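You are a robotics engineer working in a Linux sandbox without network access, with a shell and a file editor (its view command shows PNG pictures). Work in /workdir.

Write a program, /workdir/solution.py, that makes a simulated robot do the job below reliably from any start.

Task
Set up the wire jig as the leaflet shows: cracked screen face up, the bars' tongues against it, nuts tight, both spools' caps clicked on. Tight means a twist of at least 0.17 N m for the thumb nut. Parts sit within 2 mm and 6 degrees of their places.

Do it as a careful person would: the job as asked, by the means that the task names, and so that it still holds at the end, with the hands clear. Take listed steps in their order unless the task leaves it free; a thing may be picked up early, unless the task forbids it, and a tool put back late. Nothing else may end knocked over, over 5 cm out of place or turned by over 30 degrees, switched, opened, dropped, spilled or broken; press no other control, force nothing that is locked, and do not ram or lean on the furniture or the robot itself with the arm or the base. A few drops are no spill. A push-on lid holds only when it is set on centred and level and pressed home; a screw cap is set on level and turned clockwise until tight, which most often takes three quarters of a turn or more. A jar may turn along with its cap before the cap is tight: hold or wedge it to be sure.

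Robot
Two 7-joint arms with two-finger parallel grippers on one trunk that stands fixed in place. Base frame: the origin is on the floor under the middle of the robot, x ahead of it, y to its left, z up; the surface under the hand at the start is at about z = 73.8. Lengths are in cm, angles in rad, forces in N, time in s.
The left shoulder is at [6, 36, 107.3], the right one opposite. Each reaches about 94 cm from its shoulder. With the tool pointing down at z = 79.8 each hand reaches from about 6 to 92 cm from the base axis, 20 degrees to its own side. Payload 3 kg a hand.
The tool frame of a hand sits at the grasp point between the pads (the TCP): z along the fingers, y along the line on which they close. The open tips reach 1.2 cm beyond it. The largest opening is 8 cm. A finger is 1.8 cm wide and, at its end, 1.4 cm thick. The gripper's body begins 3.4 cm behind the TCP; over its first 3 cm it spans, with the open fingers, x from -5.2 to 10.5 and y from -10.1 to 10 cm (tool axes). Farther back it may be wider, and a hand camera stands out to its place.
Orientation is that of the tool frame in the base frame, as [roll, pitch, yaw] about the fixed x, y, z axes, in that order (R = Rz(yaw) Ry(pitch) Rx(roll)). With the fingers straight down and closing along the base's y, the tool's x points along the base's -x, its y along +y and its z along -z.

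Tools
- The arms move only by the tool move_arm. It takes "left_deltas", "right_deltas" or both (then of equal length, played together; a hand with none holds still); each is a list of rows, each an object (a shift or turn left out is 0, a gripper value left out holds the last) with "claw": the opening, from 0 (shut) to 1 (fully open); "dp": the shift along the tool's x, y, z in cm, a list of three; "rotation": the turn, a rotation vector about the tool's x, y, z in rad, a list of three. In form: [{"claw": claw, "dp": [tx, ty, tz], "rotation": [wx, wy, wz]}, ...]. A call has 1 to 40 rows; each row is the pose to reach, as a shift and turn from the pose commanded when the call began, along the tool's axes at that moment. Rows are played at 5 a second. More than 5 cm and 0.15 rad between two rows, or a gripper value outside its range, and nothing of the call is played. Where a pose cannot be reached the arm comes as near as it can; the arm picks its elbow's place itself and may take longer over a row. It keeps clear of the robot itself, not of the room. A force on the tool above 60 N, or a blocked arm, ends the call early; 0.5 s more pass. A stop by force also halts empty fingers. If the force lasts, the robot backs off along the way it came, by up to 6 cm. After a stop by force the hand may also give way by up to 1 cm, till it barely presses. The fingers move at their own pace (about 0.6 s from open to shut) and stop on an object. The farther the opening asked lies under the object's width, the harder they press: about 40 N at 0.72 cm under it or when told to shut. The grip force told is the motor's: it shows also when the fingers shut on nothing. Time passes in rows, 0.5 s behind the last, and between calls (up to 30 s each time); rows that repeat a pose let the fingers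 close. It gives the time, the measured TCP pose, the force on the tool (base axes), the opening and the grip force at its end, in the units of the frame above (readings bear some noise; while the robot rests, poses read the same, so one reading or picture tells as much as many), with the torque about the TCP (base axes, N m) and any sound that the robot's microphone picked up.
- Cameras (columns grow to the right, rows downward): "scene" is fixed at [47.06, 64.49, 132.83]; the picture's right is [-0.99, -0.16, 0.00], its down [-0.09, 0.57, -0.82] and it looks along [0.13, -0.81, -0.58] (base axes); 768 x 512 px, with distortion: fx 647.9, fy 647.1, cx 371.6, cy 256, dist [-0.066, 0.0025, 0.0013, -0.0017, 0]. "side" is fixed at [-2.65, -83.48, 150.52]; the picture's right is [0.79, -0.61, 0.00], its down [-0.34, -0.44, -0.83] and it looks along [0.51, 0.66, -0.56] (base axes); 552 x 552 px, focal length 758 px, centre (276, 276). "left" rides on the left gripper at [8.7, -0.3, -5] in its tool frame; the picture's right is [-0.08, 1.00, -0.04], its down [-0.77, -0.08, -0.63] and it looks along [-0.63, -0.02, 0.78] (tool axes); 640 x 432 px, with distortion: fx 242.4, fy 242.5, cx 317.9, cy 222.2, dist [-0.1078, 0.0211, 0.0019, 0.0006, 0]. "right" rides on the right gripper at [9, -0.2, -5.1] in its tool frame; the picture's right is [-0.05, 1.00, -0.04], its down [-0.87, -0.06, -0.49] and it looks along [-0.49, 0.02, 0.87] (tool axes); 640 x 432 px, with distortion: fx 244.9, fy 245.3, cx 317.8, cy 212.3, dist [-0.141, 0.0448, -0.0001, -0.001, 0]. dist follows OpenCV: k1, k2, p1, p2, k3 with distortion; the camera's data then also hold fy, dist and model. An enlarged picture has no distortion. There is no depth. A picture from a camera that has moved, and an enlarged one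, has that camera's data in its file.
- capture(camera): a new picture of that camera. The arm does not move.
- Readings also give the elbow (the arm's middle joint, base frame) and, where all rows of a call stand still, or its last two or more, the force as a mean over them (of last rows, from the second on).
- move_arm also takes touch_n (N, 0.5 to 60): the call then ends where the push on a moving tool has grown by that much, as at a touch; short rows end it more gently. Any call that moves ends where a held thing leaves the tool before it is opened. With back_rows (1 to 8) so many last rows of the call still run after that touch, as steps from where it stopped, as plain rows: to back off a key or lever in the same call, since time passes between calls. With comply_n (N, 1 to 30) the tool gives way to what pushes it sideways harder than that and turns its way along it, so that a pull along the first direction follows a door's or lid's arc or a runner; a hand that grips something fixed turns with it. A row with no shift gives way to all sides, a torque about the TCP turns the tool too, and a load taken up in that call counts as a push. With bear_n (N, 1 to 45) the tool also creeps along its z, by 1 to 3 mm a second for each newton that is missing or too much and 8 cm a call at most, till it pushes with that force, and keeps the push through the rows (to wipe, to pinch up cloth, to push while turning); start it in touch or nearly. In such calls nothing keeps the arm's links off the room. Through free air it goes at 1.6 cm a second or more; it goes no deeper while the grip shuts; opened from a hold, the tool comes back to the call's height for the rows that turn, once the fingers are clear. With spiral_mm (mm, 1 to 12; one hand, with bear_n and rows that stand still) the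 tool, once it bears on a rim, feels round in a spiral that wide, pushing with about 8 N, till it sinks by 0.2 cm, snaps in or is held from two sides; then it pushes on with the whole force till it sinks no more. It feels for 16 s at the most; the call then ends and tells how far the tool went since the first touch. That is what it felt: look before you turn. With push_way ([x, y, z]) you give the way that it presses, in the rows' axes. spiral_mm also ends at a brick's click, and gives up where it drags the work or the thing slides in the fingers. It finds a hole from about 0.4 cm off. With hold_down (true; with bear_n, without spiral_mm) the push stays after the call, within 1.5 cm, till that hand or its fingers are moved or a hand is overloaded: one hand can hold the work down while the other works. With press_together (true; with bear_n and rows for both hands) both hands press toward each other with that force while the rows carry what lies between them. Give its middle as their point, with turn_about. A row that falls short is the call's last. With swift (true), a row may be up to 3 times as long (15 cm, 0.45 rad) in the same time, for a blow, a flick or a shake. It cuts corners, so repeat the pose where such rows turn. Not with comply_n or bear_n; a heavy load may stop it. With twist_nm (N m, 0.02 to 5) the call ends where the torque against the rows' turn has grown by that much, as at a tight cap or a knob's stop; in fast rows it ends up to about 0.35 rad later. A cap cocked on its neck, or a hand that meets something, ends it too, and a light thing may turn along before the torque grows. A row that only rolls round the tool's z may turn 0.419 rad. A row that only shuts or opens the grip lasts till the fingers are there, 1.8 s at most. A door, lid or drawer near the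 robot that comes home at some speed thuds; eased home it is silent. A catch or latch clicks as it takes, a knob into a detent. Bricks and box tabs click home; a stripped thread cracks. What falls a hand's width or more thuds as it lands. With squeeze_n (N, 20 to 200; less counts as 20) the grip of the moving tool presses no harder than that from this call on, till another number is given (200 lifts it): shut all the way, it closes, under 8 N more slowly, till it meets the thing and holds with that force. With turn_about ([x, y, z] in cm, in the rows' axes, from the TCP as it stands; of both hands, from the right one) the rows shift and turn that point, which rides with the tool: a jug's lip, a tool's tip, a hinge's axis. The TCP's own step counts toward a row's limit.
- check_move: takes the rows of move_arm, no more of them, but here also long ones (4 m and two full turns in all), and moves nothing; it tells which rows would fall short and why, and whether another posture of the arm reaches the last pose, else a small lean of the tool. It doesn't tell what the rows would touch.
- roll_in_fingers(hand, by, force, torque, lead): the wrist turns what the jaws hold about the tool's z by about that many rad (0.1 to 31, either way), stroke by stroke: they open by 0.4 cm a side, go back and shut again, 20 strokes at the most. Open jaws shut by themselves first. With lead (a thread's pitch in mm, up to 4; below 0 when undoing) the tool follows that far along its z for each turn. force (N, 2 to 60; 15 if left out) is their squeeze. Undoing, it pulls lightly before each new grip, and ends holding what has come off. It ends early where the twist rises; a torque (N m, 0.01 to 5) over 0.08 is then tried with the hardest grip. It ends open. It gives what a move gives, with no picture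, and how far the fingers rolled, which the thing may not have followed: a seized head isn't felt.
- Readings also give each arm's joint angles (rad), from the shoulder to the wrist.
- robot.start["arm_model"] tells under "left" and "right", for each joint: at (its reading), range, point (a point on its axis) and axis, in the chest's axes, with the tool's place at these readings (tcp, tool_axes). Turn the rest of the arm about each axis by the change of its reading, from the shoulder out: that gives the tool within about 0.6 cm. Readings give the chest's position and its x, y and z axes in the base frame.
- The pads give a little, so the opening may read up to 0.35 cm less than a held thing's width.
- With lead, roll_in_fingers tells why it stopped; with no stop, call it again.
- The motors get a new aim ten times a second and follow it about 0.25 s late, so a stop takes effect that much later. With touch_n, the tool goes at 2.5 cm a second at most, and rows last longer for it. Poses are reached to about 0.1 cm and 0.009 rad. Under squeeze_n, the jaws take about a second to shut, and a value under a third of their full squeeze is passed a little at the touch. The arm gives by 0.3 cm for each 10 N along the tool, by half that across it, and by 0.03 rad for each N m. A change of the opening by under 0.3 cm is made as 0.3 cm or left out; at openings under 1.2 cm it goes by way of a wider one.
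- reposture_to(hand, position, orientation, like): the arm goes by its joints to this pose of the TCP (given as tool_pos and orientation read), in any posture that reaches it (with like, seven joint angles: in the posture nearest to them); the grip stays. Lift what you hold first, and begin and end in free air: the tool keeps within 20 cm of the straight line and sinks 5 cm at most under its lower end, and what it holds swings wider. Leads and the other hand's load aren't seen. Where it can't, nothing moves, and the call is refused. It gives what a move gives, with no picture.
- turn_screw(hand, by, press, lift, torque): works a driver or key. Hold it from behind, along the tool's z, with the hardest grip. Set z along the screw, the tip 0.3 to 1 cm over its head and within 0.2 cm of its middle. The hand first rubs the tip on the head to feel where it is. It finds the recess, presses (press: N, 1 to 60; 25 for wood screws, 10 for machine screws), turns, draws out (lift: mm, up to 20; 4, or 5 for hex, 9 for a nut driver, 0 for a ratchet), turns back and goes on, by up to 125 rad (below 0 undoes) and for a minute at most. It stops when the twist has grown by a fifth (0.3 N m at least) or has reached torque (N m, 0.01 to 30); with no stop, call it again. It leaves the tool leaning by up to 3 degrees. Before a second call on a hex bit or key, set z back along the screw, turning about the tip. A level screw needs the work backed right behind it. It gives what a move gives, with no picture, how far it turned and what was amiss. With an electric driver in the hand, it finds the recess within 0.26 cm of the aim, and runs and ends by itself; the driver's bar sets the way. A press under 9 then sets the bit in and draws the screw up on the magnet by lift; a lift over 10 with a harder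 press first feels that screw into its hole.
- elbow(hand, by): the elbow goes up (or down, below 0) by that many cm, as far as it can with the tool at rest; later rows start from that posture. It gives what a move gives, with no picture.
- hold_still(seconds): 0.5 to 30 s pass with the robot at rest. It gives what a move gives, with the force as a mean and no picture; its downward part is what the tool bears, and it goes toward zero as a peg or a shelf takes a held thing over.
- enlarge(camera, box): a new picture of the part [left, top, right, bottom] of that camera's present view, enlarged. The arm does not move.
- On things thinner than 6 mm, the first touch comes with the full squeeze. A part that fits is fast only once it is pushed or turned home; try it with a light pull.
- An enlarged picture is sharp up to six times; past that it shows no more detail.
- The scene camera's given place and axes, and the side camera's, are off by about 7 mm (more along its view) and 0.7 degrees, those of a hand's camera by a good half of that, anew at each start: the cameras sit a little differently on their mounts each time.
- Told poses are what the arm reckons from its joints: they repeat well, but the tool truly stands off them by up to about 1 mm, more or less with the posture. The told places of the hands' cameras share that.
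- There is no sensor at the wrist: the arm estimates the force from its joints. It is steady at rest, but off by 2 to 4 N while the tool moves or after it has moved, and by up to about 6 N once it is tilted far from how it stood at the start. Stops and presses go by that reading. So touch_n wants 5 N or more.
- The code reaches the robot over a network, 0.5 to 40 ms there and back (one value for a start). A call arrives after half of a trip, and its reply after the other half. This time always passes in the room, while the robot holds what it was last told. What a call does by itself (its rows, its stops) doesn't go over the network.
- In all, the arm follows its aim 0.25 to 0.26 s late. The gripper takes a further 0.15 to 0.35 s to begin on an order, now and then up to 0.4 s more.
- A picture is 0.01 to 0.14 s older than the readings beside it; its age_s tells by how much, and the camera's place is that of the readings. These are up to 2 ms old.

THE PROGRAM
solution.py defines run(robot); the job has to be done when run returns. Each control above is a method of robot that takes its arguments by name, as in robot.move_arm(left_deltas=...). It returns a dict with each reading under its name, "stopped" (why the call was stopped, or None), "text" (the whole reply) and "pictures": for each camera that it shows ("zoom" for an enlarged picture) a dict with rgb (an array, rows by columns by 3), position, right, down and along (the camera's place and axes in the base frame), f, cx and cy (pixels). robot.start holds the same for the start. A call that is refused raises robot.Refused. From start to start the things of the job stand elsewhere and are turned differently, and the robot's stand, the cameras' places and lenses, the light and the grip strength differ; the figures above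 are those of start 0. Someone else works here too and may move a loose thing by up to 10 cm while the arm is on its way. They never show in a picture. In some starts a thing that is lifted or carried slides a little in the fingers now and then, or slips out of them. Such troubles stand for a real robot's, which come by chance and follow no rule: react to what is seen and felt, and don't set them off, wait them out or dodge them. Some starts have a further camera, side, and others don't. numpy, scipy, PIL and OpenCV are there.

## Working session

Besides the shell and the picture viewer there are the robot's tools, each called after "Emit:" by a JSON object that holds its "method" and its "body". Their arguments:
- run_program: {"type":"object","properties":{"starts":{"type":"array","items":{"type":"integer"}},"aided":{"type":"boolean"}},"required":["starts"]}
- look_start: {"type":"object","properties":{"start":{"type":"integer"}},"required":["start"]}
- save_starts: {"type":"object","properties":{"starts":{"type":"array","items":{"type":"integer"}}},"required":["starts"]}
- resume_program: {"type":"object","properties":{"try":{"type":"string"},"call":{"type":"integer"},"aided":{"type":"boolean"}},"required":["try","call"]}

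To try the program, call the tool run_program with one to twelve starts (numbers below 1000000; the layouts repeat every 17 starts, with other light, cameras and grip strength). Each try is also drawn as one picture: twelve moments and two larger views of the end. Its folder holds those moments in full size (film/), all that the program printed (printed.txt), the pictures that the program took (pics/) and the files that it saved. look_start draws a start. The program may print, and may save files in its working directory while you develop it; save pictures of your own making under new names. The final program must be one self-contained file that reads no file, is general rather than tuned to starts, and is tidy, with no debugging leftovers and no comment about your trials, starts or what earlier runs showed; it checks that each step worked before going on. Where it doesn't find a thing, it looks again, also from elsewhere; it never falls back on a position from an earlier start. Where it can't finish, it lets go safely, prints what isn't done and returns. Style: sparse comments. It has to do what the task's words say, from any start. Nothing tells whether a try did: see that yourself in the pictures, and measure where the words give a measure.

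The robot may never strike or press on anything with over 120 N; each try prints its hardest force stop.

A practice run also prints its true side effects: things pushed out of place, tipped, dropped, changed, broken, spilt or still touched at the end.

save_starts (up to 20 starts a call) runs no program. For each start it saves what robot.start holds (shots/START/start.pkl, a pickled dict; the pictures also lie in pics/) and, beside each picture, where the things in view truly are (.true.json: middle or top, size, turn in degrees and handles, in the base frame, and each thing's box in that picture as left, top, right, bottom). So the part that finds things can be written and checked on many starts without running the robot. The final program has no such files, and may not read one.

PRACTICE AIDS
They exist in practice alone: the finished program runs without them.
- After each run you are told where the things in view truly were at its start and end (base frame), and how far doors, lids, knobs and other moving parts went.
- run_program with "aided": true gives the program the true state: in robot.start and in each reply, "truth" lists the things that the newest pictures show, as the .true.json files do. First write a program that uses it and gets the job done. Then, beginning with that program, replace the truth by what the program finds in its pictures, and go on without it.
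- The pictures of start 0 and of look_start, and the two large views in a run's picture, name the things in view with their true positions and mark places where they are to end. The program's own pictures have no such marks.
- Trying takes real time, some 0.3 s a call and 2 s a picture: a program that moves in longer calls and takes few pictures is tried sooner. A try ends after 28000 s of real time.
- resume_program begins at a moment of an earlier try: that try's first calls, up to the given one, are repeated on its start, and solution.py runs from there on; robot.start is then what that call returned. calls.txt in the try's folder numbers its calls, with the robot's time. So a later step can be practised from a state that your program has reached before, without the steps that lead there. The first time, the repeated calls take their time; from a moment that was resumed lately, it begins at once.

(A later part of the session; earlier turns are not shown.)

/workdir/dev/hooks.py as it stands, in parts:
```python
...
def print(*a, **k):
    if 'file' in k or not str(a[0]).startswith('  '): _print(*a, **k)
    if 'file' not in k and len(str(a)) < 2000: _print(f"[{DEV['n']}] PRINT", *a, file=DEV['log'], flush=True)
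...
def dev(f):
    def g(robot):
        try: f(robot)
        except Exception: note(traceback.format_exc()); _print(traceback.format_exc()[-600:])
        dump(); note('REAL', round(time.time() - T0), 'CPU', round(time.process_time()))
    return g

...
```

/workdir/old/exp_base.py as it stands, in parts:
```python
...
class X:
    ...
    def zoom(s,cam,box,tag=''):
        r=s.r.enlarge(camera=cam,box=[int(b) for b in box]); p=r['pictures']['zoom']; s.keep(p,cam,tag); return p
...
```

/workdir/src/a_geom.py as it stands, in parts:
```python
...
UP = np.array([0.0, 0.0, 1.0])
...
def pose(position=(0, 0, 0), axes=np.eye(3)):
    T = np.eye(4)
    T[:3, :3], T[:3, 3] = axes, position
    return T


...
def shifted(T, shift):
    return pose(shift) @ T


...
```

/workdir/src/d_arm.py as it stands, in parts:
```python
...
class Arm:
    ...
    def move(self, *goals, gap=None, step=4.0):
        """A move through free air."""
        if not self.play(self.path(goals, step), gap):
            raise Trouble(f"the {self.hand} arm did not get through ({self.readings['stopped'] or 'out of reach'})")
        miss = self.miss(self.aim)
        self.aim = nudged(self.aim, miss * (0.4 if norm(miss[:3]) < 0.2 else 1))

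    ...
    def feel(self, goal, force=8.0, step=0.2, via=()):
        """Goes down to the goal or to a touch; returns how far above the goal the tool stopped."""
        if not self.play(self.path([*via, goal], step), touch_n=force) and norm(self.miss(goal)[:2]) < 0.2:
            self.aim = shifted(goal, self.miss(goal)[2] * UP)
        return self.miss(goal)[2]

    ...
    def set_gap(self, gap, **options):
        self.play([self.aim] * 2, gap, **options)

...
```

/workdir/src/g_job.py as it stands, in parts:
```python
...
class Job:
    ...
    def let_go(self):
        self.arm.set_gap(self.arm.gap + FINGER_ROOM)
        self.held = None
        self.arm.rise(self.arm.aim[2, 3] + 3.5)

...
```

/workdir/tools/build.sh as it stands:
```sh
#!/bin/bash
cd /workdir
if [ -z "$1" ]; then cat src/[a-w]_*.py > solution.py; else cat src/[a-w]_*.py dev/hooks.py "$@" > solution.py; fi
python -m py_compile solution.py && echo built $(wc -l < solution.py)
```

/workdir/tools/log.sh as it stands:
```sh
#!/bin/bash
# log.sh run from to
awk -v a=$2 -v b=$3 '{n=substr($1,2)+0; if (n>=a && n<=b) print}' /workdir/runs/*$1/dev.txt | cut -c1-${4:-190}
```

Emit:
{"method": "run_program", "body": {"starts": [340014,340001,340006,340007,340009,340013,340015,340005,357014,340000,340003,927483]}}

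```text
start 340014: the program ran to its end; ended at 1256 s after 660 calls; force stops 0; side effects: none; picture: runs/041_start340014/film.png
truly, at the start (base frame, cm): cracked screen middle [63.9, -1.5, 74.9], turned 0.0 degrees; clamp bar middle [90.3, 19.8, 74.4], turned -147.0 degrees; clamp bar middle [75.3, 18.8, 74.5], turned -54.0 degrees; clamp bar middle [72.5, 14.3, 74.5], turned -178.0 degrees; clamp bar middle [67.7, 21.2, 74.5], turned 80.0 degrees; wire spool middle [71.4, -17.0, 74.7], turned 75.0 degrees; wire spool middle [67.9, -24.7, 74.7], turned -161.0 degrees; thumb nut middle [85.7, -16.6, 74.7], turned -4.0 degrees; thumb nut middle [84.0, -20.8, 74.7], turned 24.0 degrees; thumb nut middle [78.2, -16.5, 74.7], turned 117.0 degrees; thumb nut middle [76.7, -23.3, 74.7], turned -133.0 degrees; spindle cap middle [59.7, -11.6, 74.8], turned -43.0 degrees; spindle cap middle [60.6, -23.0, 74.8], turned 94.0 degrees; solvent bottle middle [63.4, -46.0, 80.6], turned 143.0 degrees; jig board middle [73.6, -1.3, 74.1], turned -90.0 degrees; wire jig plate middle [79.7, -1.4, 76.0], turned -90.0 degrees
truly, at the end (base frame, cm): cracked screen middle [76.0, -1.4, 75.9], turned 3.0 degrees; clamp bar middle [74.2, -10.0, 75.9], turned -87.0 degrees; clamp bar middle [78.7, -9.7, 75.9], turned -87.0 degrees; clamp bar middle [77.9, 7.0, 75.9], turned 93.0 degrees; clamp bar middle [73.4, 6.8, 75.9], turned 93.0 degrees; wire spool middle [82.1, -1.1, 76.3], turned 3.0 degrees; wire spool middle [70.0, -1.7, 76.3], turned -158.0 degrees; thumb nut middle [74.2, -10.5, 77.1], turned 87.0 degrees; thumb nut middle [77.8, 7.6, 77.1], turned 98.0 degrees; thumb nut middle [78.7, -10.3, 77.1], turned -112.0 degrees; thumb nut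 middle [73.3, 7.4, 77.1], turned -32.0 degrees; spindle cap middle [82.0, -1.1, 77.8], turned -85.0 degrees; spindle cap middle [70.0, -1.7, 77.8], turned 127.0 degrees; solvent bottle middle [63.4, -46.0, 80.6], turned 143.0 degrees
The wire jig is set up.

start 340001: the program ran to its end; ended at 1179 s after 627 calls; force stops 0; side effects: none; picture: runs/041_start340001/film.png
truly, at the start (base frame, cm): cracked screen middle [60.7, 2.1, 76.1], turned 2.0 degrees; clamp bar middle [86.7, 13.1, 75.7], turned -51.0 degrees; clamp bar middle [78.7, 20.6, 75.7], turned 171.0 degrees; clamp bar middle [72.8, 18.2, 75.7], turned 98.0 degrees; clamp bar middle [70.5, 24.9, 75.7], turned -98.0 degrees; wire spool middle [63.1, -14.4, 75.9], turned 167.0 degrees; wire spool middle [58.3, -20.4, 75.9], turned 27.0 degrees; thumb nut middle [81.0, -16.7, 75.9], turned 80.0 degrees; thumb nut middle [79.7, -21.7, 75.9], turned 16.0 degrees; thumb nut middle [72.9, -15.6, 75.9], turned 32.0 degrees; thumb nut middle [71.8, -24.1, 75.9], turned 68.0 degrees; spindle cap middle [60.0, -6.5, 76.0], turned -154.0 degrees; spindle cap middle [58.5, -16.0, 76.0], turned 35.0 degrees; jig board middle [70.0, 0.9, 75.3], turned -99.0 degrees; spray cap middle [70.4, -50.1, 76.1], turned 53.0 degrees; wire jig plate middle [76.0, 0.0, 77.2], turned -99.0 degrees
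truly, at the end (base frame, cm): cracked screen middle [75.8, -1.0, 77.1], turned -9.0 degrees; clamp bar middle [72.3, -9.0, 77.1], turned -99.0 degrees; clamp bar middle [74.9, 7.6, 77.1], turned 81.0 degrees; clamp bar middle [79.4, 7.0, 77.1], turned 81.0 degrees; clamp bar middle [76.8, -9.7, 77.1], turned -99.0 degrees; wire spool middle [81.9, -2.0, 77.5], turned -72.0 degrees; wire spool middle [69.9, -0.1, 77.5], turned -11.0 degrees; thumb nut middle [75.0, 8.2, 78.3], turned 172.0 degrees; thumb nut middle [72.2, -9.6, 78.3], turned 106.0 degrees; thumb nut middle [79.5, 7.5, 78.3], turned -105.0 degrees; thumb nut middle [76.7, -10.3, 78.3], turned -125.0 degrees; spindle cap middle [81.8, -2.0, 79.0], turned 152.0 degrees; spindle cap middle [69.8, -0.1, 79.0], turned 49.0 degrees; spray bottle middle [61.6, 45.6, 79.8], turned -174.0 degrees; spray cap middle [70.4, -50.1, 76.1], turned 53.0 degrees
Trouble: the plate is no longer where it lay
The wire jig is set up.

start 340006: the program ran to its end; ended at 1148 s after 632 calls; force stops 1, the hardest at 60 N; side effects: none; picture: runs/041_start340006/film.png
truly, at the start (base frame, cm): cracked screen middle [62.3, 10.7, 75.8], turned 158.0 degrees; clamp bar middle [83.9, 30.7, 75.5], turned 167.0 degrees; clamp bar middle [77.1, 27.4, 75.5], turned 33.0 degrees; clamp bar middle [72.0, 28.9, 75.5], turned -70.0 degrees; clamp bar middle [65.0, 30.1, 75.5], turned 172.0 degrees; wire spool middle [69.6, -6.7, 75.6], turned -113.0 degrees; wire spool middle [67.4, -14.8, 75.6], turned -62.0 degrees; thumb nut middle [80.7, -4.1, 75.7], turned -156.0 degrees; thumb nut middle [83.4, -10.3, 75.7], turned 49.0 degrees; thumb nut middle [74.2, -5.8, 75.7], turned -75.0 degrees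; thumb nut middle [73.9, -16.1, 75.7], turned -5.0 degrees; spindle cap middle [65.2, -2.1, 75.8], turned 20.0 degrees; spindle cap middle [58.3, -15.9, 75.8], turned -118.0 degrees; spray cap middle [79.4, -40.4, 75.8], turned 63.0 degrees; spray can middle [73.1, 53.3, 86.2], turned -138.0 degrees; jig board middle [71.5, 10.2, 75.0], turned -90.0 degrees
truly, at the end (base frame, cm): cracked screen middle [74.1, 10.2, 76.9], turned -2.0 degrees; clamp bar middle [76.7, 18.6, 76.8], turned 88.0 degrees; clamp bar middle [71.6, 1.9, 76.8], turned -93.0 degrees; clamp bar middle [76.1, 1.8, 76.8], turned -92.0 degrees; clamp bar middle [72.2, 18.7, 76.8], turned 89.0 degrees; wire spool middle [80.2, 10.1, 77.3], turned -70.0 degrees; wire spool middle [68.1, 10.5, 77.3], turned -95.0 degrees; thumb nut middle [71.5, 1.4, 78.0], turned 59.0 degrees; thumb nut middle [76.0, 1.2, 78.0], turned -67.0 degrees; thumb nut middle [76.7, 19.2, 78.0], turned 77.0 degrees; thumb nut middle [72.2, 19.3, 78.0], turned -42.0 degrees; spindle cap middle [68.1, 10.5, 78.7], turned 46.0 degrees; spindle cap middle [80.2, 10.0, 78.7], turned -89.0 degrees; spray can middle [73.1, 53.3, 86.2], turned -138.0 degrees
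The wire jig is set up.

start 340007: the program ran to its end; ended at 1124 s after 592 calls; force stops 0; side effects: none; picture: runs/041_start340007/film.png
truly, at the start (base frame, cm): cracked screen middle [59.9, -8.0, 76.0], turned 168.0 degrees; clamp bar middle [87.5, 8.3, 75.7], turned 97.0 degrees; clamp bar middle [79.0, 9.7, 75.7], turned -172.0 degrees; clamp bar middle [72.9, 10.1, 75.7], turned -106.0 degrees; clamp bar middle [64.5, 4.1, 75.7], turned -136.0 degrees; wire spool middle [58.8, -19.5, 75.8], turned -94.0 degrees; wire spool middle [62.0, -34.9, 75.8], turned -99.0 degrees; thumb nut middle [78.6, -30.4, 75.9], turned -28.0 degrees; thumb nut middle [74.3, -31.5, 75.9], turned -118.0 degrees; thumb nut middle [71.5, -25.1, 75.9], turned 32.0 degrees; thumb nut middle [70.5, -35.5, 75.9], turned 12.0 degrees; spindle cap middle [51.4, -28.4, 76.0], turned 170.0 degrees; spindle cap middle [51.4, -34.3, 76.0], turned 54.0 degrees; cotton bud pot middle [51.7, -56.2, 79.4], turned -17.0 degrees; jig board middle [69.3, -9.4, 75.3], turned -100.0 degrees
truly, at the end (base frame, cm): cracked screen middle [72.4, -10.1, 77.1], turned -10.0 degrees; clamp bar middle [68.9, -17.8, 77.0], turned -100.0 degrees; clamp bar middle [76.0, -2.3, 77.0], turned 80.0 degrees; clamp bar middle [71.7, -1.6, 77.0], turned 80.0 degrees; clamp bar middle [73.2, -18.5, 77.0], turned -100.0 degrees; wire spool middle [78.3, -11.1, 77.5], turned -137.0 degrees; wire spool middle [66.6, -9.0, 77.5], turned -113.0 degrees; thumb nut middle [76.1, -1.8, 78.2], turned -59.0 degrees; thumb nut middle [73.1, -19.1, 78.2], turned -144.0 degrees; thumb nut middle [71.8, -1.0, 78.2], turned -62.0 degrees; thumb nut middle [68.8, -18.3, 78.2], turned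 -91.0 degrees; spindle cap middle [78.3, -11.1, 78.9], turned -170.0 degrees; spindle cap middle [66.6, -9.0, 78.9], turned -171.0 degrees; cotton bud pot middle [51.7, -56.2, 79.4], turned -17.0 degrees
The wire jig is set up.

start 340009: the program ran to its end; ended at 1180 s after 615 calls; force stops 0; side effects: none; picture: runs/041_start340009/film.png
truly, at the start (base frame, cm): cracked screen middle [63.0, 2.1, 74.6], turned -8.0 degrees; clamp bar middle [82.6, 20.3, 74.3], turned -75.0 degrees; clamp bar middle [78.1, 16.2, 74.3], turned -22.0 degrees; clamp bar middle [69.8, 16.4, 74.3], turned 14.0 degrees; clamp bar middle [69.1, 22.3, 74.3], turned 101.0 degrees; wire spool middle [64.9, -13.1, 74.4], turned -85.0 degrees; wire spool middle [63.8, -21.8, 74.4], turned -175.0 degrees; thumb nut middle [78.0, -14.6, 74.4], turned 33.0 degrees; thumb nut middle [81.7, -19.1, 74.4], turned -153.0 degrees; thumb nut middle [71.0, -15.6, 74.4], turned -170.0 degrees; thumb nut middle [72.8, -26.4, 74.4], turned 147.0 degrees; spindle cap middle [60.4, -11.5, 74.5], turned 70.0 degrees; spindle cap middle [60.9, -25.0, 74.5], turned -80.0 degrees; spray can middle [62.1, -46.8, 85.0], turned 155.0 degrees; solvent bottle middle [77.1, -39.6, 80.4], turned 62.0 degrees; spray cap middle [73.6, -48.3, 74.5], turned 121.0 degrees
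truly, at the end (base frame, cm): cracked screen middle [74.0, 1.8, 75.6], turned -18.0 degrees; clamp bar middle [69.4, -5.2, 75.6], turned -108.0 degrees; clamp bar middle [73.5, -6.6, 75.6], turned -109.0 degrees; clamp bar middle [74.5, 10.2, 75.6], turned 72.0 degrees; clamp bar middle [78.6, 8.8, 75.6], turned 72.0 degrees; wire spool middle [79.6, 0.0, 76.0], turned -36.0 degrees; wire spool middle [68.5, 3.6, 76.0], turned -88.0 degrees; thumb nut middle [74.7, 10.7, 76.7], turned -36.0 degrees; thumb nut middle [69.3, -5.7, 76.7], turned 80.0 degrees; thumb nut middle [78.8, 9.4, 76.7], turned 58.0 degrees; thumb nut middle [73.4, -7.0, 76.7], turned 116.0 degrees; spindle cap middle [79.6, 0.0, 77.4], turned 119.0 degrees; spindle cap middle [68.5, 3.7, 77.4], turned -49.0 degrees; spray can middle [62.1, -46.8, 85.0], turned 155.0 degrees
The wire jig is set up.

start 340013: the program ran to its end; ended at 1229 s after 637 calls; force stops 0; side effects: none; picture: runs/041_start340013/film.png
truly, at the start (base frame, cm): cracked screen middle [61.6, -0.4, 75.4], turned 3.0 degrees; clamp bar middle [81.8, 17.9, 75.1], turned 123.0 degrees; clamp bar middle [73.8, 18.0, 75.1], turned -63.0 degrees; clamp bar middle [67.9, 19.5, 75.1], turned 99.0 degrees; clamp bar middle [62.7, 13.1, 75.1], turned -148.0 degrees; wire spool middle [60.8, -15.3, 75.2], turned -173.0 degrees; wire spool middle [64.2, -26.4, 75.2], turned 62.0 degrees; thumb nut middle [84.8, -15.0, 75.3], turned -141.0 degrees; thumb nut middle [85.3, -25.3, 75.3], turned -127.0 degrees; thumb nut middle [71.0, -16.0, 75.3], turned 98.0 degrees; thumb nut middle [71.8, -27.0, 75.3], turned -37.0 degrees; spindle cap middle [56.9, -18.5, 75.4], turned 149.0 degrees; spindle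 cap middle [57.0, -26.1, 75.4], turned -144.0 degrees; spray bottle middle [59.3, -43.4, 78.7], turned -171.0 degrees; cotton bud pot middle [70.9, -47.3, 78.8], turned -24.0 degrees; spray cap middle [79.3, -49.0, 75.3], turned 48.0 degrees
truly, at the end (base frame, cm): cracked screen middle [76.7, -0.8, 76.5], turned 0.0 degrees; clamp bar middle [74.5, 7.5, 76.4], turned 91.0 degrees; clamp bar middle [74.6, -9.2, 76.4], turned -90.0 degrees; clamp bar middle [78.9, 7.5, 76.4], turned 90.0 degrees; clamp bar middle [79.0, -9.1, 76.4], turned -90.0 degrees; wire spool middle [70.8, -0.9, 76.9], turned -129.0 degrees; wire spool middle [82.7, -0.9, 76.9], turned -163.0 degrees; thumb nut middle [74.5, -9.7, 77.6], turned -86.0 degrees; thumb nut middle [74.5, 8.0, 77.6], turned -59.0 degrees; thumb nut middle [78.9, 8.0, 77.6], turned 143.0 degrees; thumb nut middle [78.9, -9.7, 77.6], turned 96.0 degrees; spindle cap middle [70.7, -0.9, 78.3], turned 164.0 degrees; spindle cap middle [82.7, -0.8, 78.3], turned -9.0 degrees; spray bottle middle [59.3, -43.4, 78.7], turned -171.0 degrees; cotton bud pot middle [70.9, -47.3, 78.8], turned -24.0 degrees
Trouble: the screen does not sit right
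The wire jig is set up.

start 340015: the program ran to its end; ended at 1147 s after 629 calls; force stops 0; side effects: none; picture: runs/041_start340015/film.png
truly, at the start (base frame, cm): cracked screen middle [61.8, 12.7, 75.3], turned 20.0 degrees; clamp bar middle [78.7, 33.8, 75.0], turned 154.0 degrees; clamp bar middle [74.5, 30.9, 75.0], turned 49.0 degrees; clamp bar middle [67.7, 30.9, 75.0], turned 56.0 degrees; clamp bar middle [61.3, 36.0, 75.0], turned -116.0 degrees; wire spool middle [70.4, -2.1, 75.2], turned 56.0 degrees; wire spool middle [71.9, -11.7, 75.2], turned -145.0 degrees; thumb nut middle [80.5, -1.8, 75.2], turned -111.0 degrees; thumb nut middle [81.6, -14.5, 75.2], turned 152.0 degrees; thumb nut middle [76.9, -1.6, 75.2], turned -15.0 degrees; thumb nut middle [79.4, -7.3, 75.2], turned 149.0 degrees; spindle cap middle [57.8, 0.6, 75.3], turned -159.0 degrees; spindle cap middle [59.9, -15.4, 75.3], turned 167.0 degrees; solvent bottle middle [76.3, -30.3, 81.1], turned 26.0 degrees; jig board middle [70.9, 13.2, 74.6], turned -83.0 degrees; wire jig plate middle [76.9, 13.9, 76.5], turned -83.0 degrees
truly, at the end (base frame, cm): cracked screen middle [74.1, 13.3, 76.4], turned 5.0 degrees; clamp bar middle [71.1, 21.4, 76.4], turned 95.0 degrees; clamp bar middle [72.6, 4.9, 76.4], turned -85.0 degrees; clamp bar middle [75.5, 21.8, 76.4], turned 95.0 degrees; clamp bar middle [77.0, 5.3, 76.4], turned -85.0 degrees; wire spool middle [80.1, 13.9, 76.8], turned 131.0 degrees; wire spool middle [68.2, 12.8, 76.8], turned -156.0 degrees; thumb nut middle [71.1, 22.0, 77.5], turned 176.0 degrees; thumb nut middle [72.7, 4.4, 77.5], turned -30.0 degrees; thumb nut middle [75.5, 22.4, 77.5], turned 35.0 degrees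; thumb nut middle [77.1, 4.8, 77.5], turned -132.0 degrees; spindle cap middle [80.0, 13.9, 78.2], turned -123.0 degrees; spindle cap middle [68.1, 12.8, 78.2], turned -175.0 degrees
Trouble: the bar is not between the fingers
The wire jig is set up.

start 340005: the program ran to its end; ended at 1367 s after 724 calls; force stops 0; side effects: none; picture: runs/041_start340005/film.png
truly, at the start (base frame, cm): cracked screen middle [47.4, -8.8, 75.4], turned 165.0 degrees; clamp bar middle [75.5, 5.3, 75.0], turned 23.0 degrees; clamp bar middle [66.1, 7.3, 75.1], turned -8.0 degrees; clamp bar middle [60.7, 9.7, 75.1], turned 82.0 degrees; clamp bar middle [53.5, 4.8, 75.1], turned 165.0 degrees; wire spool middle [49.0, -23.3, 75.2], turned -151.0 degrees; wire spool middle [45.5, -36.3, 75.2], turned 16.0 degrees; thumb nut middle [61.5, -25.4, 75.3], turned -115.0 degrees; thumb nut middle [58.8, -31.2, 75.3], turned -162.0 degrees; thumb nut middle [56.6, -25.7, 75.3], turned 55.0 degrees; thumb nut middle [56.1, -37.5, 75.3], turned -120.0 degrees; spindle cap middle [39.3, -24.6, 75.4], turned 77.0 degrees; spindle cap middle [35.2, -34.4, 74.8], turned 87.0 degrees; jig board middle [56.5, -10.1, 74.6], turned -101.0 degrees; spray cap middle [55.2, -61.5, 75.3], turned 95.0 degrees; wire jig plate middle [62.4, -11.3, 76.5], turned -101.0 degrees
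truly, at the end (base frame, cm): cracked screen middle [62.5, -11.3, 76.5], turned -11.0 degrees; clamp bar middle [58.7, -19.0, 76.4], turned -101.0 degrees; clamp bar middle [63.1, -19.9, 76.4], turned -102.0 degrees; clamp bar middle [66.2, -3.6, 76.4], turned 79.0 degrees; clamp bar middle [62.0, -2.6, 76.4], turned 79.0 degrees; wire spool middle [68.4, -12.4, 76.9], turned 178.0 degrees; wire spool middle [56.6, -10.1, 76.9], turned 111.0 degrees; thumb nut middle [63.0, -20.4, 77.6], turned 119.0 degrees; thumb nut middle [62.0, -2.1, 77.6], turned 34.0 degrees; thumb nut middle [66.4, -3.0, 77.6], turned -18.0 degrees; thumb nut middle [58.6, -19.6, 77.6], turned -160.0 degrees; spindle cap middle [68.4, -12.4, 78.3], turned 80.0 degrees; spindle cap middle [56.6, -10.1, 78.3], turned 108.0 degrees; spray cap middle [55.2, -61.5, 75.3], turned 95.0 degrees
Trouble: the bar is no longer where it lay
Trouble: no loose nut is to be seen
Trouble: the left arm did not get through (stopped in row 8 (left hand): the held thing left the tool; the commanded pose is now the measured one)
The wire jig is set up.

start 357014: the program ran to its end; ended at 1297 s after 708 calls; force stops 0; side effects: none; picture: runs/041_start357014/film.png
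truly, at the start (base frame, cm): cracked screen middle [63.9, -1.5, 74.9], turned 0.0 degrees; clamp bar middle [90.3, 19.8, 74.4], turned -147.0 degrees; clamp bar middle [75.3, 18.7, 74.5], turned -54.0 degrees; clamp bar middle [72.5, 14.3, 74.5], turned -178.0 degrees; clamp bar middle [67.7, 21.1, 74.5], turned 80.0 degrees; wire spool middle [71.4, -17.0, 74.7], turned 75.0 degrees; wire spool middle [67.9, -24.8, 74.7], turned -161.0 degrees; thumb nut middle [85.7, -16.6, 74.7], turned -4.0 degrees; thumb nut middle [84.0, -20.8, 74.7], turned 24.0 degrees; thumb nut middle [78.2, -16.6, 74.7], turned 117.0 degrees; thumb nut middle [76.7, -23.3, 74.7], turned -133.0 degrees; spindle cap middle [59.7, -11.6, 74.8], turned -43.0 degrees; spindle cap middle [60.6, -23.0, 74.8], turned 94.0 degrees; solvent bottle middle [63.3, -46.0, 80.6], turned 143.0 degrees; jig board middle [73.6, -1.4, 74.1], turned -90.0 degrees; wire jig plate middle [79.7, -1.4, 76.0], turned -90.0 degrees
truly, at the end (base frame, cm): cracked screen middle [76.1, -1.7, 75.9], turned 0.0 degrees; clamp bar middle [73.9, -10.1, 75.9], turned -90.0 degrees; clamp bar middle [78.4, -10.1, 75.9], turned -90.0 degrees; clamp bar middle [73.8, 6.7, 75.9], turned 90.0 degrees; clamp bar middle [78.3, 6.7, 75.9], turned 91.0 degrees; wire spool middle [82.2, -1.6, 76.3], turned -15.0 degrees; wire spool middle [70.1, -1.7, 76.3], turned 170.0 degrees; thumb nut middle [73.9, -10.7, 77.1], turned 80.0 degrees; thumb nut middle [78.3, 7.3, 77.1], turned 95.0 degrees; thumb nut middle [73.8, 7.3, 77.1], turned 169.0 degrees; thumb nut middle [78.4, -10.6, 77.1], turned 1.0 degrees; spindle cap middle [82.1, -1.6, 77.8], turned -87.0 degrees; spindle cap middle [70.0, -1.7, 77.8], turned 109.0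 degrees; solvent bottle middle [63.3, -46.0, 80.6], turned 143.0 degrees
Trouble: the bar is no longer where it lay
The wire jig is set up.

start 340000: the program ran to its end; ended at 1051 s after 570 calls; force stops 0; side effects: none; picture: runs/041_start340000/film.png
truly, at the start (base frame, cm): cracked screen middle [54.0, 0.6, 75.2], turned -33.0 degrees; clamp bar middle [82.3, 12.9, 74.7], turned -179.0 degrees; clamp bar middle [73.7, 13.2, 74.9], turned 36.0 degrees; clamp bar middle [65.0, 20.2, 74.9], turned -156.0 degrees; clamp bar middle [60.6, 19.9, 74.9], turned -107.0 degrees; wire spool middle [57.9, -15.6, 75.0], turned -37.0 degrees; wire spool middle [53.9, -25.8, 75.0], turned 82.0 degrees; thumb nut middle [73.9, -21.7, 75.1], turned -139.0 degrees; thumb nut middle [69.4, -28.1, 75.1], turned -37.0 degrees; thumb nut middle [61.3, -22.5, 75.1], turned -10.0 degrees; thumb nut middle [60.6, -30.1, 75.1], turned -59.0 degrees; spindle cap middle [48.4, -20.6, 75.2], turned -31.0 degrees; spindle cap middle [45.2, -25.0, 75.2], turned 158.0 degrees; wire jig plate middle [69.2, -2.4, 76.4], turned -99.0 degrees; jig board middle [63.2, -1.4, 74.4], turned -99.0 degrees; swab tube middle [74.7, 39.0, 78.6], turned 75.0 degrees
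truly, at the end (base frame, cm): cracked screen middle [69.2, -2.6, 76.3], turned -9.0 degrees; clamp bar middle [65.6, -10.5, 76.2], turned -99.0 degrees; clamp bar middle [72.7, 5.3, 76.2], turned 81.0 degrees; clamp bar middle [68.3, 6.0, 76.2], turned 81.0 degrees; clamp bar middle [70.1, -11.3, 76.2], turned -99.0 degrees; wire spool middle [63.3, -1.7, 76.7], turned 43.0 degrees; wire spool middle [75.2, -3.6, 76.7], turned 43.0 degrees; thumb nut middle [70.0, -11.9, 77.4], turned -104.0 degrees; thumb nut middle [68.4, 6.6, 77.4], turned -80.0 degrees; thumb nut middle [72.8, 5.9, 77.4], turned -15.0 degrees; thumb nut middle [65.6, -11.1, 77.4], turned 9.0 degrees; spindle cap middle [63.2, -1.7, 78.1], turned -17.0 degrees; spindle cap middle [75.2, -3.6, 78.1], turned -164.0 degrees; spray cap middle [63.7, -52.3, 75.2], turned 26.0 degrees; spray bottle middle [70.3, -59.0, 78.9], turned -64.0 degrees
The wire jig is set up.

start 340003: the program ran to its end; ended at 1067 s after 585 calls; force stops 0; side effects: none; picture: runs/041_start340003/film.png
truly, at the start (base frame, cm): cracked screen middle [48.9, 10.5, 76.0], turned 166.0 degrees; clamp bar middle [72.6, 34.4, 75.6], turned 161.0 degrees; clamp bar middle [64.5, 26.2, 75.6], turned 93.0 degrees; clamp bar middle [60.3, 26.6, 75.6], turned 56.0 degrees; clamp bar middle [49.8, 22.5, 75.6], turned -17.0 degrees; wire spool middle [52.2, -4.0, 75.8], turned -23.0 degrees; wire spool middle [54.1, -11.9, 75.8], turned 79.0 degrees; thumb nut middle [65.1, -4.5, 75.8], turned 41.0 degrees; thumb nut middle [69.4, -10.7, 75.8], turned -50.0 degrees; thumb nut middle [59.7, -6.3, 75.8], turned -122.0 degrees; thumb nut middle [62.4, -17.2, 75.8], turned 24.0 degrees; spindle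 cap middle [43.6, -0.9, 75.9], turned 30.0 degrees; spindle cap middle [40.3, -14.1, 75.3], turned -99.0 degrees; spray bottle middle [53.4, -33.0, 79.5], turned 157.0 degrees; jig board middle [57.6, 10.3, 75.2], turned -92.0 degrees; wire jig plate middle [63.4, 10.1, 77.0], turned -92.0 degrees
truly, at the end (base frame, cm): cracked screen middle [63.3, 10.1, 77.0], turned -2.0 degrees; clamp bar middle [65.8, 18.0, 76.9], turned 88.0 degrees; clamp bar middle [60.8, 2.2, 76.9], turned -93.0 degrees; clamp bar middle [61.5, 18.3, 76.9], turned 88.0 degrees; clamp bar middle [65.1, 2.0, 76.9], turned -93.0 degrees; wire spool middle [57.5, 10.3, 77.4], turned 37.0 degrees; wire spool middle [69.1, 9.9, 77.4], turned 167.0 degrees; thumb nut middle [61.5, 18.8, 78.0], turned 2.0 degrees; thumb nut middle [65.1, 1.5, 78.0], turned -92.0 degrees; thumb nut middle [65.8, 18.6, 78.0], turned 158.0 degrees; thumb nut middle [60.8, 1.6, 78.0], turned -4.0 degrees; spindle cap middle [69.1, 9.9, 78.7], turned 59.0 degrees; spindle cap middle [57.5, 10.4, 78.7], turned -9.0 degrees; spray bottle middle [53.4, -33.0, 79.5], turned 157.0 degrees; spray cap middle [64.8, -38.5, 76.0], turned 40.0 degrees
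The wire jig is set up.

start 927483: the program ran to its end; ended at 993 s after 494 calls; force stops 0; side effects: wj bar0 on the floor; picture: runs/041_start927483/film.png
truly, at the start (base frame, cm): cracked screen middle [63.9, -1.5, 74.9], turned 0.0 degrees; clamp bar middle [90.3, 19.8, 74.4], turned -147.0 degrees; clamp bar middle [75.3, 18.8, 74.5], turned -54.0 degrees; clamp bar middle [72.5, 14.3, 74.5], turned -178.0 degrees; clamp bar middle [67.7, 21.2, 74.5], turned 80.0 degrees; wire spool middle [71.4, -17.0, 74.7], turned 75.0 degrees; wire spool middle [67.9, -24.7, 74.7], turned -161.0 degrees; thumb nut middle [85.7, -16.6, 74.7], turned -4.0 degrees; thumb nut middle [84.0, -20.8, 74.7], turned 24.0 degrees; thumb nut middle [78.2, -16.5, 74.7], turned 117.0 degrees; thumb nut middle [76.7, -23.3, 74.7], turned -133.0 degrees; spindle cap middle [59.7, -11.6, 74.8], turned -43.0 degrees; spindle cap middle [60.6, -23.0, 74.8], turned 94.0 degrees; solvent bottle middle [63.4, -46.0, 80.6], turned 143.0 degrees; jig board middle [73.6, -1.3, 74.1], turned -90.0 degrees; wire jig plate middle [79.7, -1.4, 76.0], turned -90.0 degrees
truly, at the end (base frame, cm): cracked screen middle [76.0, -1.3, 75.9], turned 1.0 degrees; clamp bar middle [39.6, 65.0, -0.1], turned 99.0 degrees; clamp bar middle [78.3, -9.7, 75.9], turned -89.0 degrees; clamp bar middle [73.6, 7.1, 75.9], turned 91.0 degrees; clamp bar middle [78.1, 7.1, 75.9], turned 91.0 degrees; wire spool middle [71.4, -17.0, 74.7], turned 75.0 degrees; wire spool middle [67.9, -24.7, 74.7], turned -161.0 degrees; thumb nut middle [85.7, -16.6, 74.7], turned -4.0 degrees; thumb nut middle [84.0, -20.8, 74.7], turned 24.0 degrees; thumb nut middle [78.2, -16.5, 74.7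], turned 117.0 degrees; thumb nut middle [76.7, -23.3, 74.7], turned -133.0 degrees; spindle cap middle [59.7, -11.6, 74.8], turned -43.0 degrees; spindle cap middle [60.6, -23.0, 74.8], turned 94.0 degrees; solvent bottle middle [63.4, -46.0, 80.6], turned 143.0 degrees
Trouble: the fingers met something on their way down
Trouble: the bar is no longer where it lay
Trouble: no loose bar is to be seen
Trouble: no loose bar is to be seen
Trouble: no loose bar is to be seen
Trouble: no loose bar is to be seen
Trouble: no loose bar is to be seen
Trouble: no loose bar is to be seen
Not done: near right bar, far left nut, near left nut, far right nut, near right nut, far spool, near spool, far cap, near cap
```

```bash
cd /workdir; grep -n "PRINT\|out of reach\|heard" runs/041_start927483/dev.txt | cut -c1-200 | head -14; grep -c "straighten" runs/041*/dev.txt | tr '\n' ' '; grep -h "out of reach\|passed its limit" runs/041*/dev.txt | cut -c1-250
```

```text
163:[179] PRINT Trouble: the fingers met something on their way down
219:[234] park/move L17 t 526.6 [39.98, 47.95, 108.07] F [-0.4, -0.9, 0.2] T 0.25 g 2.18 0.0 J 0.5 -0.8 -0.7 0.1  heard: thud, thud heard
224:[240] PRINT Trouble: the bar is no longer where it lay
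269:[283] PRINT Trouble: no loose bar is to be seen
314:[324] PRINT Trouble: no loose bar is to be seen
345:[365] PRINT Trouble: no loose bar is to be seen
399:[408] PRINT Trouble: no loose bar is to be seen
444:[451] PRINT Trouble: no loose bar is to be seen
487:[492] PRINT Trouble: no loose bar is to be seen
490:[494] PRINT Not done: near right bar, far left nut, near left nut, far right nut, near right nut, far spool, near spool, far cap, near cap
runs/041_start340000/dev.txt:1 runs/041_start340001/dev.txt:0 runs/041_start340003/dev.txt:1 runs/041_start340005/dev.txt:2 runs/041_start340006/dev.txt:0 runs/041_start340007/dev.txt:2 runs/041_start340009/dev.txt:2 runs/041_start340013/dev.txt:1 runs/041_start340014/dev.txt:1 runs/041_start340015/dev.txt:1 runs/041_start357014/dev.txt:3 runs/041_start927483/dev.txt:5 [168] let_go/set_gap L2 t 298.5 [71.28, 1.08, 77.91] F [2.5, 0.0, 1.4] T 0.17 g 1.69 0.1 J 0.2 1.0 0.3 -0.9 stopped in row 1 (left hand): the force on the tool passed its limit at 60 N (the readings are from after the stop) stops so far: 1, the harde
```

View /workdir/runs/041_start927483/film.png

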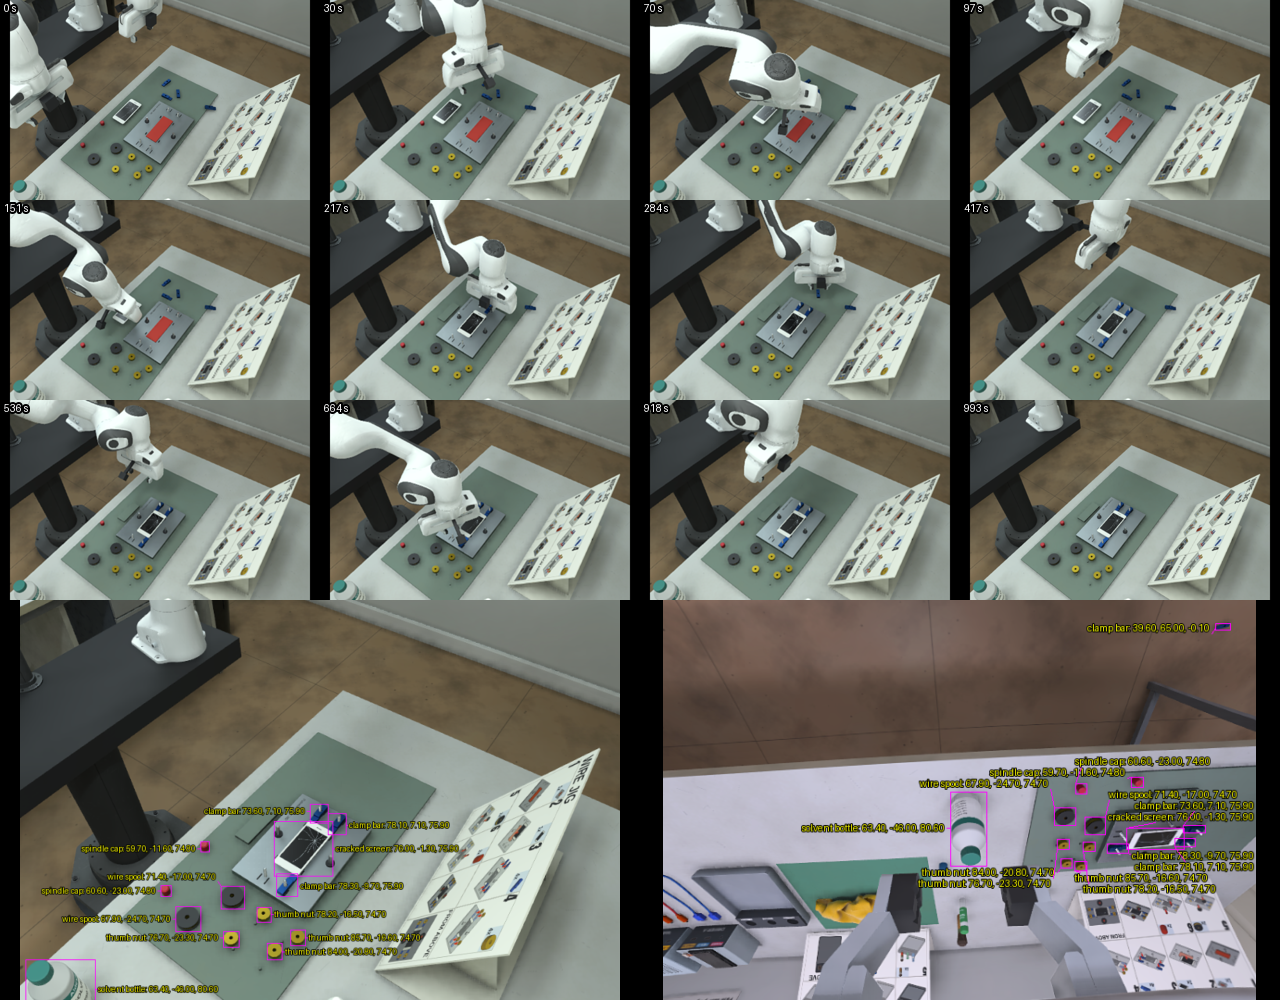

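```bash
cd /workdir; cp old/clean_v8.py solution.py; tools/log.sh 041_start927483 172 181 200; echo; tools/log.sh 041_start927483 219 240 200; ls runs/041_start927483/film
```

```text
[173]    part bar 0.72 [89.715 19.424 73.884] d [-0.437 -0.012  0.455] r [ 0.1  0.6 -1.1] slope 10 1.8
[174] travel/move L3 t 392.1 [88.82, 18.89, 79.01] F [2.8, 0.5, -0.8] T 0.08 g 5.11 0.1 J 0.3 1.2 -0.1 -2.4 
[176]    part bar 0.91 [89.757 19.462 73.848] d [ 0.043  0.038 -0.037] r [ 2.7 -2.4 -1.1] slope 8 1.8
[176] PLAN bar 12.7 left pitch 40 slopes 8 0 w 2.1 at [89.757 19.462 73.848] to [61.673 10.287 73.993]
[177] straddle/move L1 t 403.5 [88.8, 18.86, 77.47] F [1.8, -0.3, -2.1] T 0.04 g 3.04 0.1 J 0.3 1.2 -0.2 -2.4 
[178] <genexpr>/feel L5 touch_n=8 t 405.3 [88.89, 18.95, 75.79] F [1.7, 1.1, 2.6] T 0.15 g 3.04 0.0 J 0.3 1.3 -0.2 -2.4 stopped in row 5 (left hand): touch
[179] <genexpr>/feel L1 touch_n=8 t 406.1 [88.89, 18.95, 75.78] F [-0.8, 2.3, 7.0] T 0.09 g 3.04 0.0 J 0.3 1.3 -0.2 -2.4 
[179] PRINT Trouble: the fingers met something on their way down
[181] let_go/set_gap L2 t 409.3 [88.89, 18.97, 75.8] F [1.4, 1.0, 1.6] T 0.18 g 3.94 0.1 J 0.3 1.3 -0.2 -2.4 

[219] rise/move R6 t 482.6 [78.49, -10.25, 102.1] F [-0.4, -1.2, -0.8] T 0.24 g 3.35 0.0 J 0.2 0.9 0.3 -0.6 
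[220] park/move R14 t 486.7 [40.14, -47.86, 108.18] F [-1.0, 1.2, 1.3] T 0.14 g 3.35 0.1 J -0.4 -0.6 0.1 -0.4 
[221] rise/move L1 t 487.4 [40.0, 47.98, 108.08] F [0.9, 0.7, -0.5] T 0.08 g 7.96 0.0 J 0.4 -0.8 -0.6 0.1 
[222] travel/straighten Lposition=[ 40.    47.98 108.08] orientation=[-3.14 -0.   -3.14] like=[ 0.   -0.5   0.    2.6   0.    1.05  0.  ] t 489.0 [39.99, 47.97, 108.07] F [0.3, -0.3, 1.6] T 0.09 g 7.9
[223] travel/move L31 t 496.9 [90.82, 20.32, 78.64] F [2.1, 0.3, -1.0] T 0.2 g 5.15 0.1 J 0.2 1.3 -0.0 -2.3 
[225]    part bar 0.69 [89.717 19.443 73.897] d [-0.021 -0.006 -0.073] r [-0.6 -1.1 -0.1] slope 9 1.8
[225] PLAN bar 14.7 left pitch 44 slopes 9 0 w 2.1 at [89.717 19.443 73.897] to [61.978 11.831 73.993]
[226] straddle/move L1 t 507.3 [90.71, 20.21, 77.3] F [1.7, 1.1, -0.9] T 0.02 g 3.04 0.1 J 0.2 1.3 -0.0 -2.3 
[227] <genexpr>/feel L6 touch_n=8 t 509.0 [90.69, 20.2, 75.33] F [1.1, -0.1, -0.4] T 0.13 g 3.04 0.1 J 0.2 1.4 -0.0 -2.3 
[228] pick/set_gap L2 squeeze_n=40 t 510.9 [90.75, 20.19, 75.43] F [0.6, 0.6, 1.8] T 0.05 g 1.29 36.0 J 0.2 1.4 -0.0 -2.3 
[229] travel/move L20 t 515.4 [61.39, 12.71, 77.74] F [2.5, 0.0, 1.1] T 0.22 g 1.29 36.2 J 0.9 0.9 -0.4 -0.8 
[230] lay_down/feel L8 touch_n=6 t 517.6 [61.4, 12.73, 75.73] F [2.5, -1.2, 5.4] T 0.26 g 1.29 36.1 J 0.9 0.9 -0.4 -0.8 
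[231] let_go/set_gap L2 t 519.1 [61.41, 12.72, 75.73] F [2.5, -1.0, 1.0] T 0.27 g 2.18 0.1 J 0.9 0.9 -0.4 -0.8 
[232] rise/move L1 t 520.0 [61.35, 12.83, 79.06] F [2.8, -1.3, 0.3] T 0.19 g 2.18 0.0 J 0.9 0.9 -0.4 -0.8 
[233] rise/move L6 t 522.5 [61.4, 12.69, 102.04] F [1.2, -1.1, -0.2] T 0.11 g 2.18 0.1 J 1.0 0.5 -0.5 -0.9 
[234] park/move L17 t 526.6 [39.98, 47.95, 108.07] F [-0.4, -0.9, 0.2] T 0.25 g 2.18 0.0 J 0.5 -0.8 -0.7 0.1  heard: thud, thud heard
[235] travel/move R20 t 532.7 [62.06, 11.86, 79.23] F [-0.8, 0.6, 1.1] T 0.1 g 4.37 0.0 J 0.4 1.0 0.4 -1.0 
[237]    part bar 0.00 [61.978 11.831 73.993] d [0. 0. 0.] r [-0. -0. -0.] slope 0 1.8
[238] travel/move R5 t 535.5 [61.87, 10.31, 84.61] F [-1.9, 1.6, 0.8] T 0.09 g 8.0 0.0 J 0.4 0.9 0.4 -0.7 
[240]    part bar 0.00 [61.978 11.831 73.993] d [0. 0. 0.] r [-0. -0. -0.] slope 0 4
[240] PRINT Trouble: the bar is no longer where it lay
00_0s.png
01_30s.png
02_70s.png
03_97s.png
04_151s.png
05_217s.png
06_284s.png
07_417s.png
08_536s.png
09_664s.png
10_918s.png
11_993s.png
```

```bash
cd /workdir; grep -E " (515.4|517.6|519.1|520.0|522.5) s" runs/041_start927483/calls.txt; cat > solution.py <<'E'
import numpy as np
def run(robot):
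    s=robot.start
    print(s["text"][:420])
    p=np.array(s["left_tool_pos"])-[0,0,1.5]
    robot.enlarge(camera="left",box=[200,180,440,400])
    for cam in ("scene","side"):
        try: c=robot.capture(camera=cam)["pictures"][cam]
        except Exception: continue
        d=p-np.array(c["position"]); z=d@np.array(c["along"])
        u=c["cx"]+c["f"]*(d@np.array(c["right"]))/z; v=c["cy"]+c["f"]*(d@np.array(c["down"]))/z
        robot.enlarge(camera=cam,box=[int(u-60),int(v-45),int(u+60),int(v+45)])
E
```

```text
229 515.4 s move_arm
230 517.6 s move_arm
231 519.1 s move_arm
232 520.0 s move_arm
233 522.5 s move_arm
```

Emit:
{"method": "resume_program", "body": {"try": "041_start927483", "call": 232}}

```text
start 927483: the program ran to its end; ended at 520 s after 5 calls; force stops 0; side effects: wj bar0 is still touched; picture: runs/042_start927483/film.png
truly, at the start (base frame, cm): cracked screen middle [63.9, -1.5, 74.9], turned 0.0 degrees; clamp bar middle [90.3, 19.8, 74.4], turned -147.0 degrees; clamp bar middle [75.3, 18.8, 74.5], turned -54.0 degrees; clamp bar middle [72.5, 14.3, 74.5], turned -178.0 degrees; clamp bar middle [67.7, 21.2, 74.5], turned 80.0 degrees; wire spool middle [71.4, -17.0, 74.7], turned 75.0 degrees; wire spool middle [67.9, -24.7, 74.7], turned -161.0 degrees; thumb nut middle [85.7, -16.6, 74.7], turned -4.0 degrees; thumb nut middle [84.0, -20.8, 74.7], turned 24.0 degrees; thumb nut middle [78.2, -16.5, 74.7], turned 117.0 degrees; thumb nut middle [76.7, -23.3, 74.7], turned -133.0 degrees; spindle cap middle [59.7, -11.6, 74.8], turned -43.0 degrees; spindle cap middle [60.6, -23.0, 74.8], turned 94.0 degrees; solvent bottle middle [63.4, -46.0, 80.6], turned 143.0 degrees; jig board middle [73.6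, -1.3, 74.1], turned -90.0 degrees; wire jig plate middle [79.7, -1.4, 76.0], turned -90.0 degrees
truly, at the end (base frame, cm): cracked screen middle [76.0, -1.3, 75.9], turned 1.0 degrees; clamp bar middle [60.9, 12.4, 77.9], turned -93.0 degrees; clamp bar middle [78.3, -9.7, 75.9], turned -89.0 degrees; clamp bar middle [73.6, 7.1, 75.9], turned 91.0 degrees; clamp bar middle [78.1, 7.1, 75.9], turned 91.0 degrees; wire spool middle [71.4, -17.0, 74.7], turned 75.0 degrees; wire spool middle [67.9, -24.7, 74.7], turned -161.0 degrees; thumb nut middle [85.7, -16.6, 74.7], turned -4.0 degrees; thumb nut middle [84.0, -20.8, 74.7], turned 24.0 degrees; thumb nut middle [78.2, -16.5, 74.7], turned 117.0 degrees; thumb nut middle [76.7, -23.3, 74.7], turned -133.0 degrees; spindle cap middle [59.7, -11.6, 74.8], turned -43.0 degrees; spindle cap middle [60.6, -23.0, 74.8], turned 94.0 degrees; jig board middle [73.6, -1.3, 74.1], turned -90.0 degrees; wire jig plate middle [76.0, -1.3, 76.0], turned -89.0 degrees; solvent bottle middle [63.4, -46.0, 80.6], turned 143.0 degrees
clock: 520.0
left_tool_pos: [61.34, 12.82, 79.05]
left_orientation: [3.14, -0.765, 1.565]
left_ft_force: [2.8, -1.3, 0.3]
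left_torque: [0.08, 0.2, 0.19]
left_finger_gap: 2.18
left_gripper_force: 0.0
left_joint angles: [0.906, 0.86, -0.4, 1.651, -0.36, 1.143, -0.778]
left_elbow: [26.3, 15.2, 122.09]
right_tool_pos: [40.17, -47.87, 108.19]
right_orientation: [-3.135, 0.002, -3.14]
right_ft_force: [0.2, -0.3, -0.4]
righ
```

```bash
cd /workdir; cp solution.py dev/peek.py; cp old/clean_v8.py solution.py; ls runs/042*/pics; python - <<'E'
import glob,cv2,numpy as np
fs=sorted(glob.glob('runs/042*/pics/*zoom.png'))[-3:]
cv2.imwrite('tmp/a.png',np.hstack([cv2.resize(cv2.imread(f),(520,400),interpolation=cv2.INTER_AREA) for f in fs]))
E
```

```text
271_zoom.json
271_zoom.png
272_scene.json
272_scene.png
273_zoom.json
273_zoom.png
274_side.json
274_side.png
275_zoom.json
275_zoom.png
```

View /workdir/tmp/a.png

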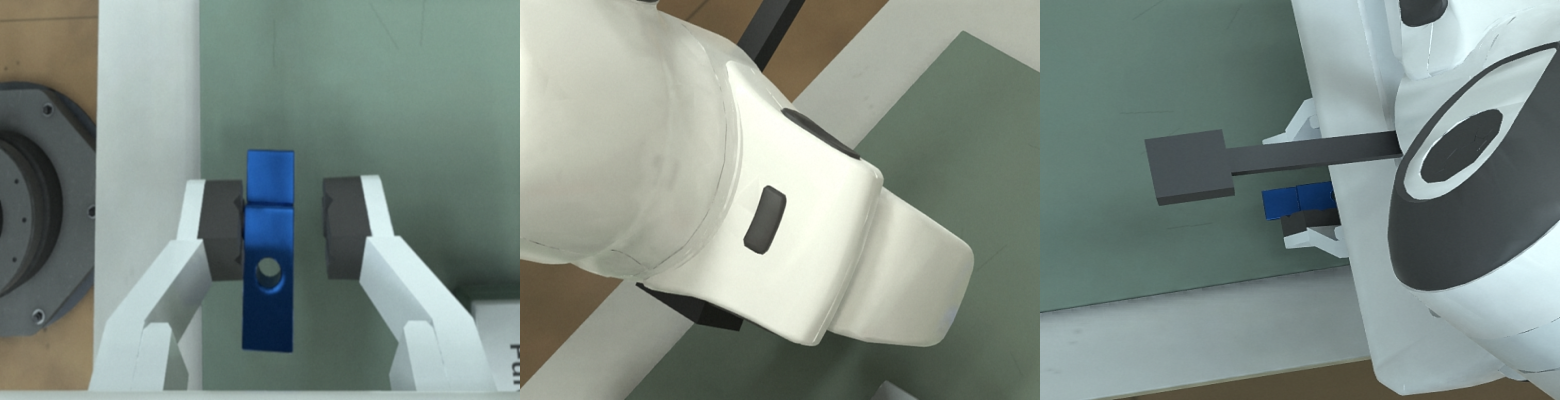

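```bash
cd /workdir; cat > dev/r7.py <<'E'
def run(robot):
    job = Job(robot); arm = job.arm = job.arms[0]
    for k in range(3):
        arm.set_gap(0)
        print(k, "gap", arm.gap, arm.grips_something)
        if not arm.grips_something: break
        arm.move(shifted(arm.aim, -1.5 * UP))
        print("left", arm.feel(pose([*arm.aim[:2, 3], 75.5], arm.aim[:3, :3]), 6, 0.3))
        job.let_go()
    arm.set_gap(3)
    robot.enlarge(camera="left",box=[200,180,440,400])
run = dev(run)
E
tools/build.sh dev/r7.py
```

```text
built 1702
```

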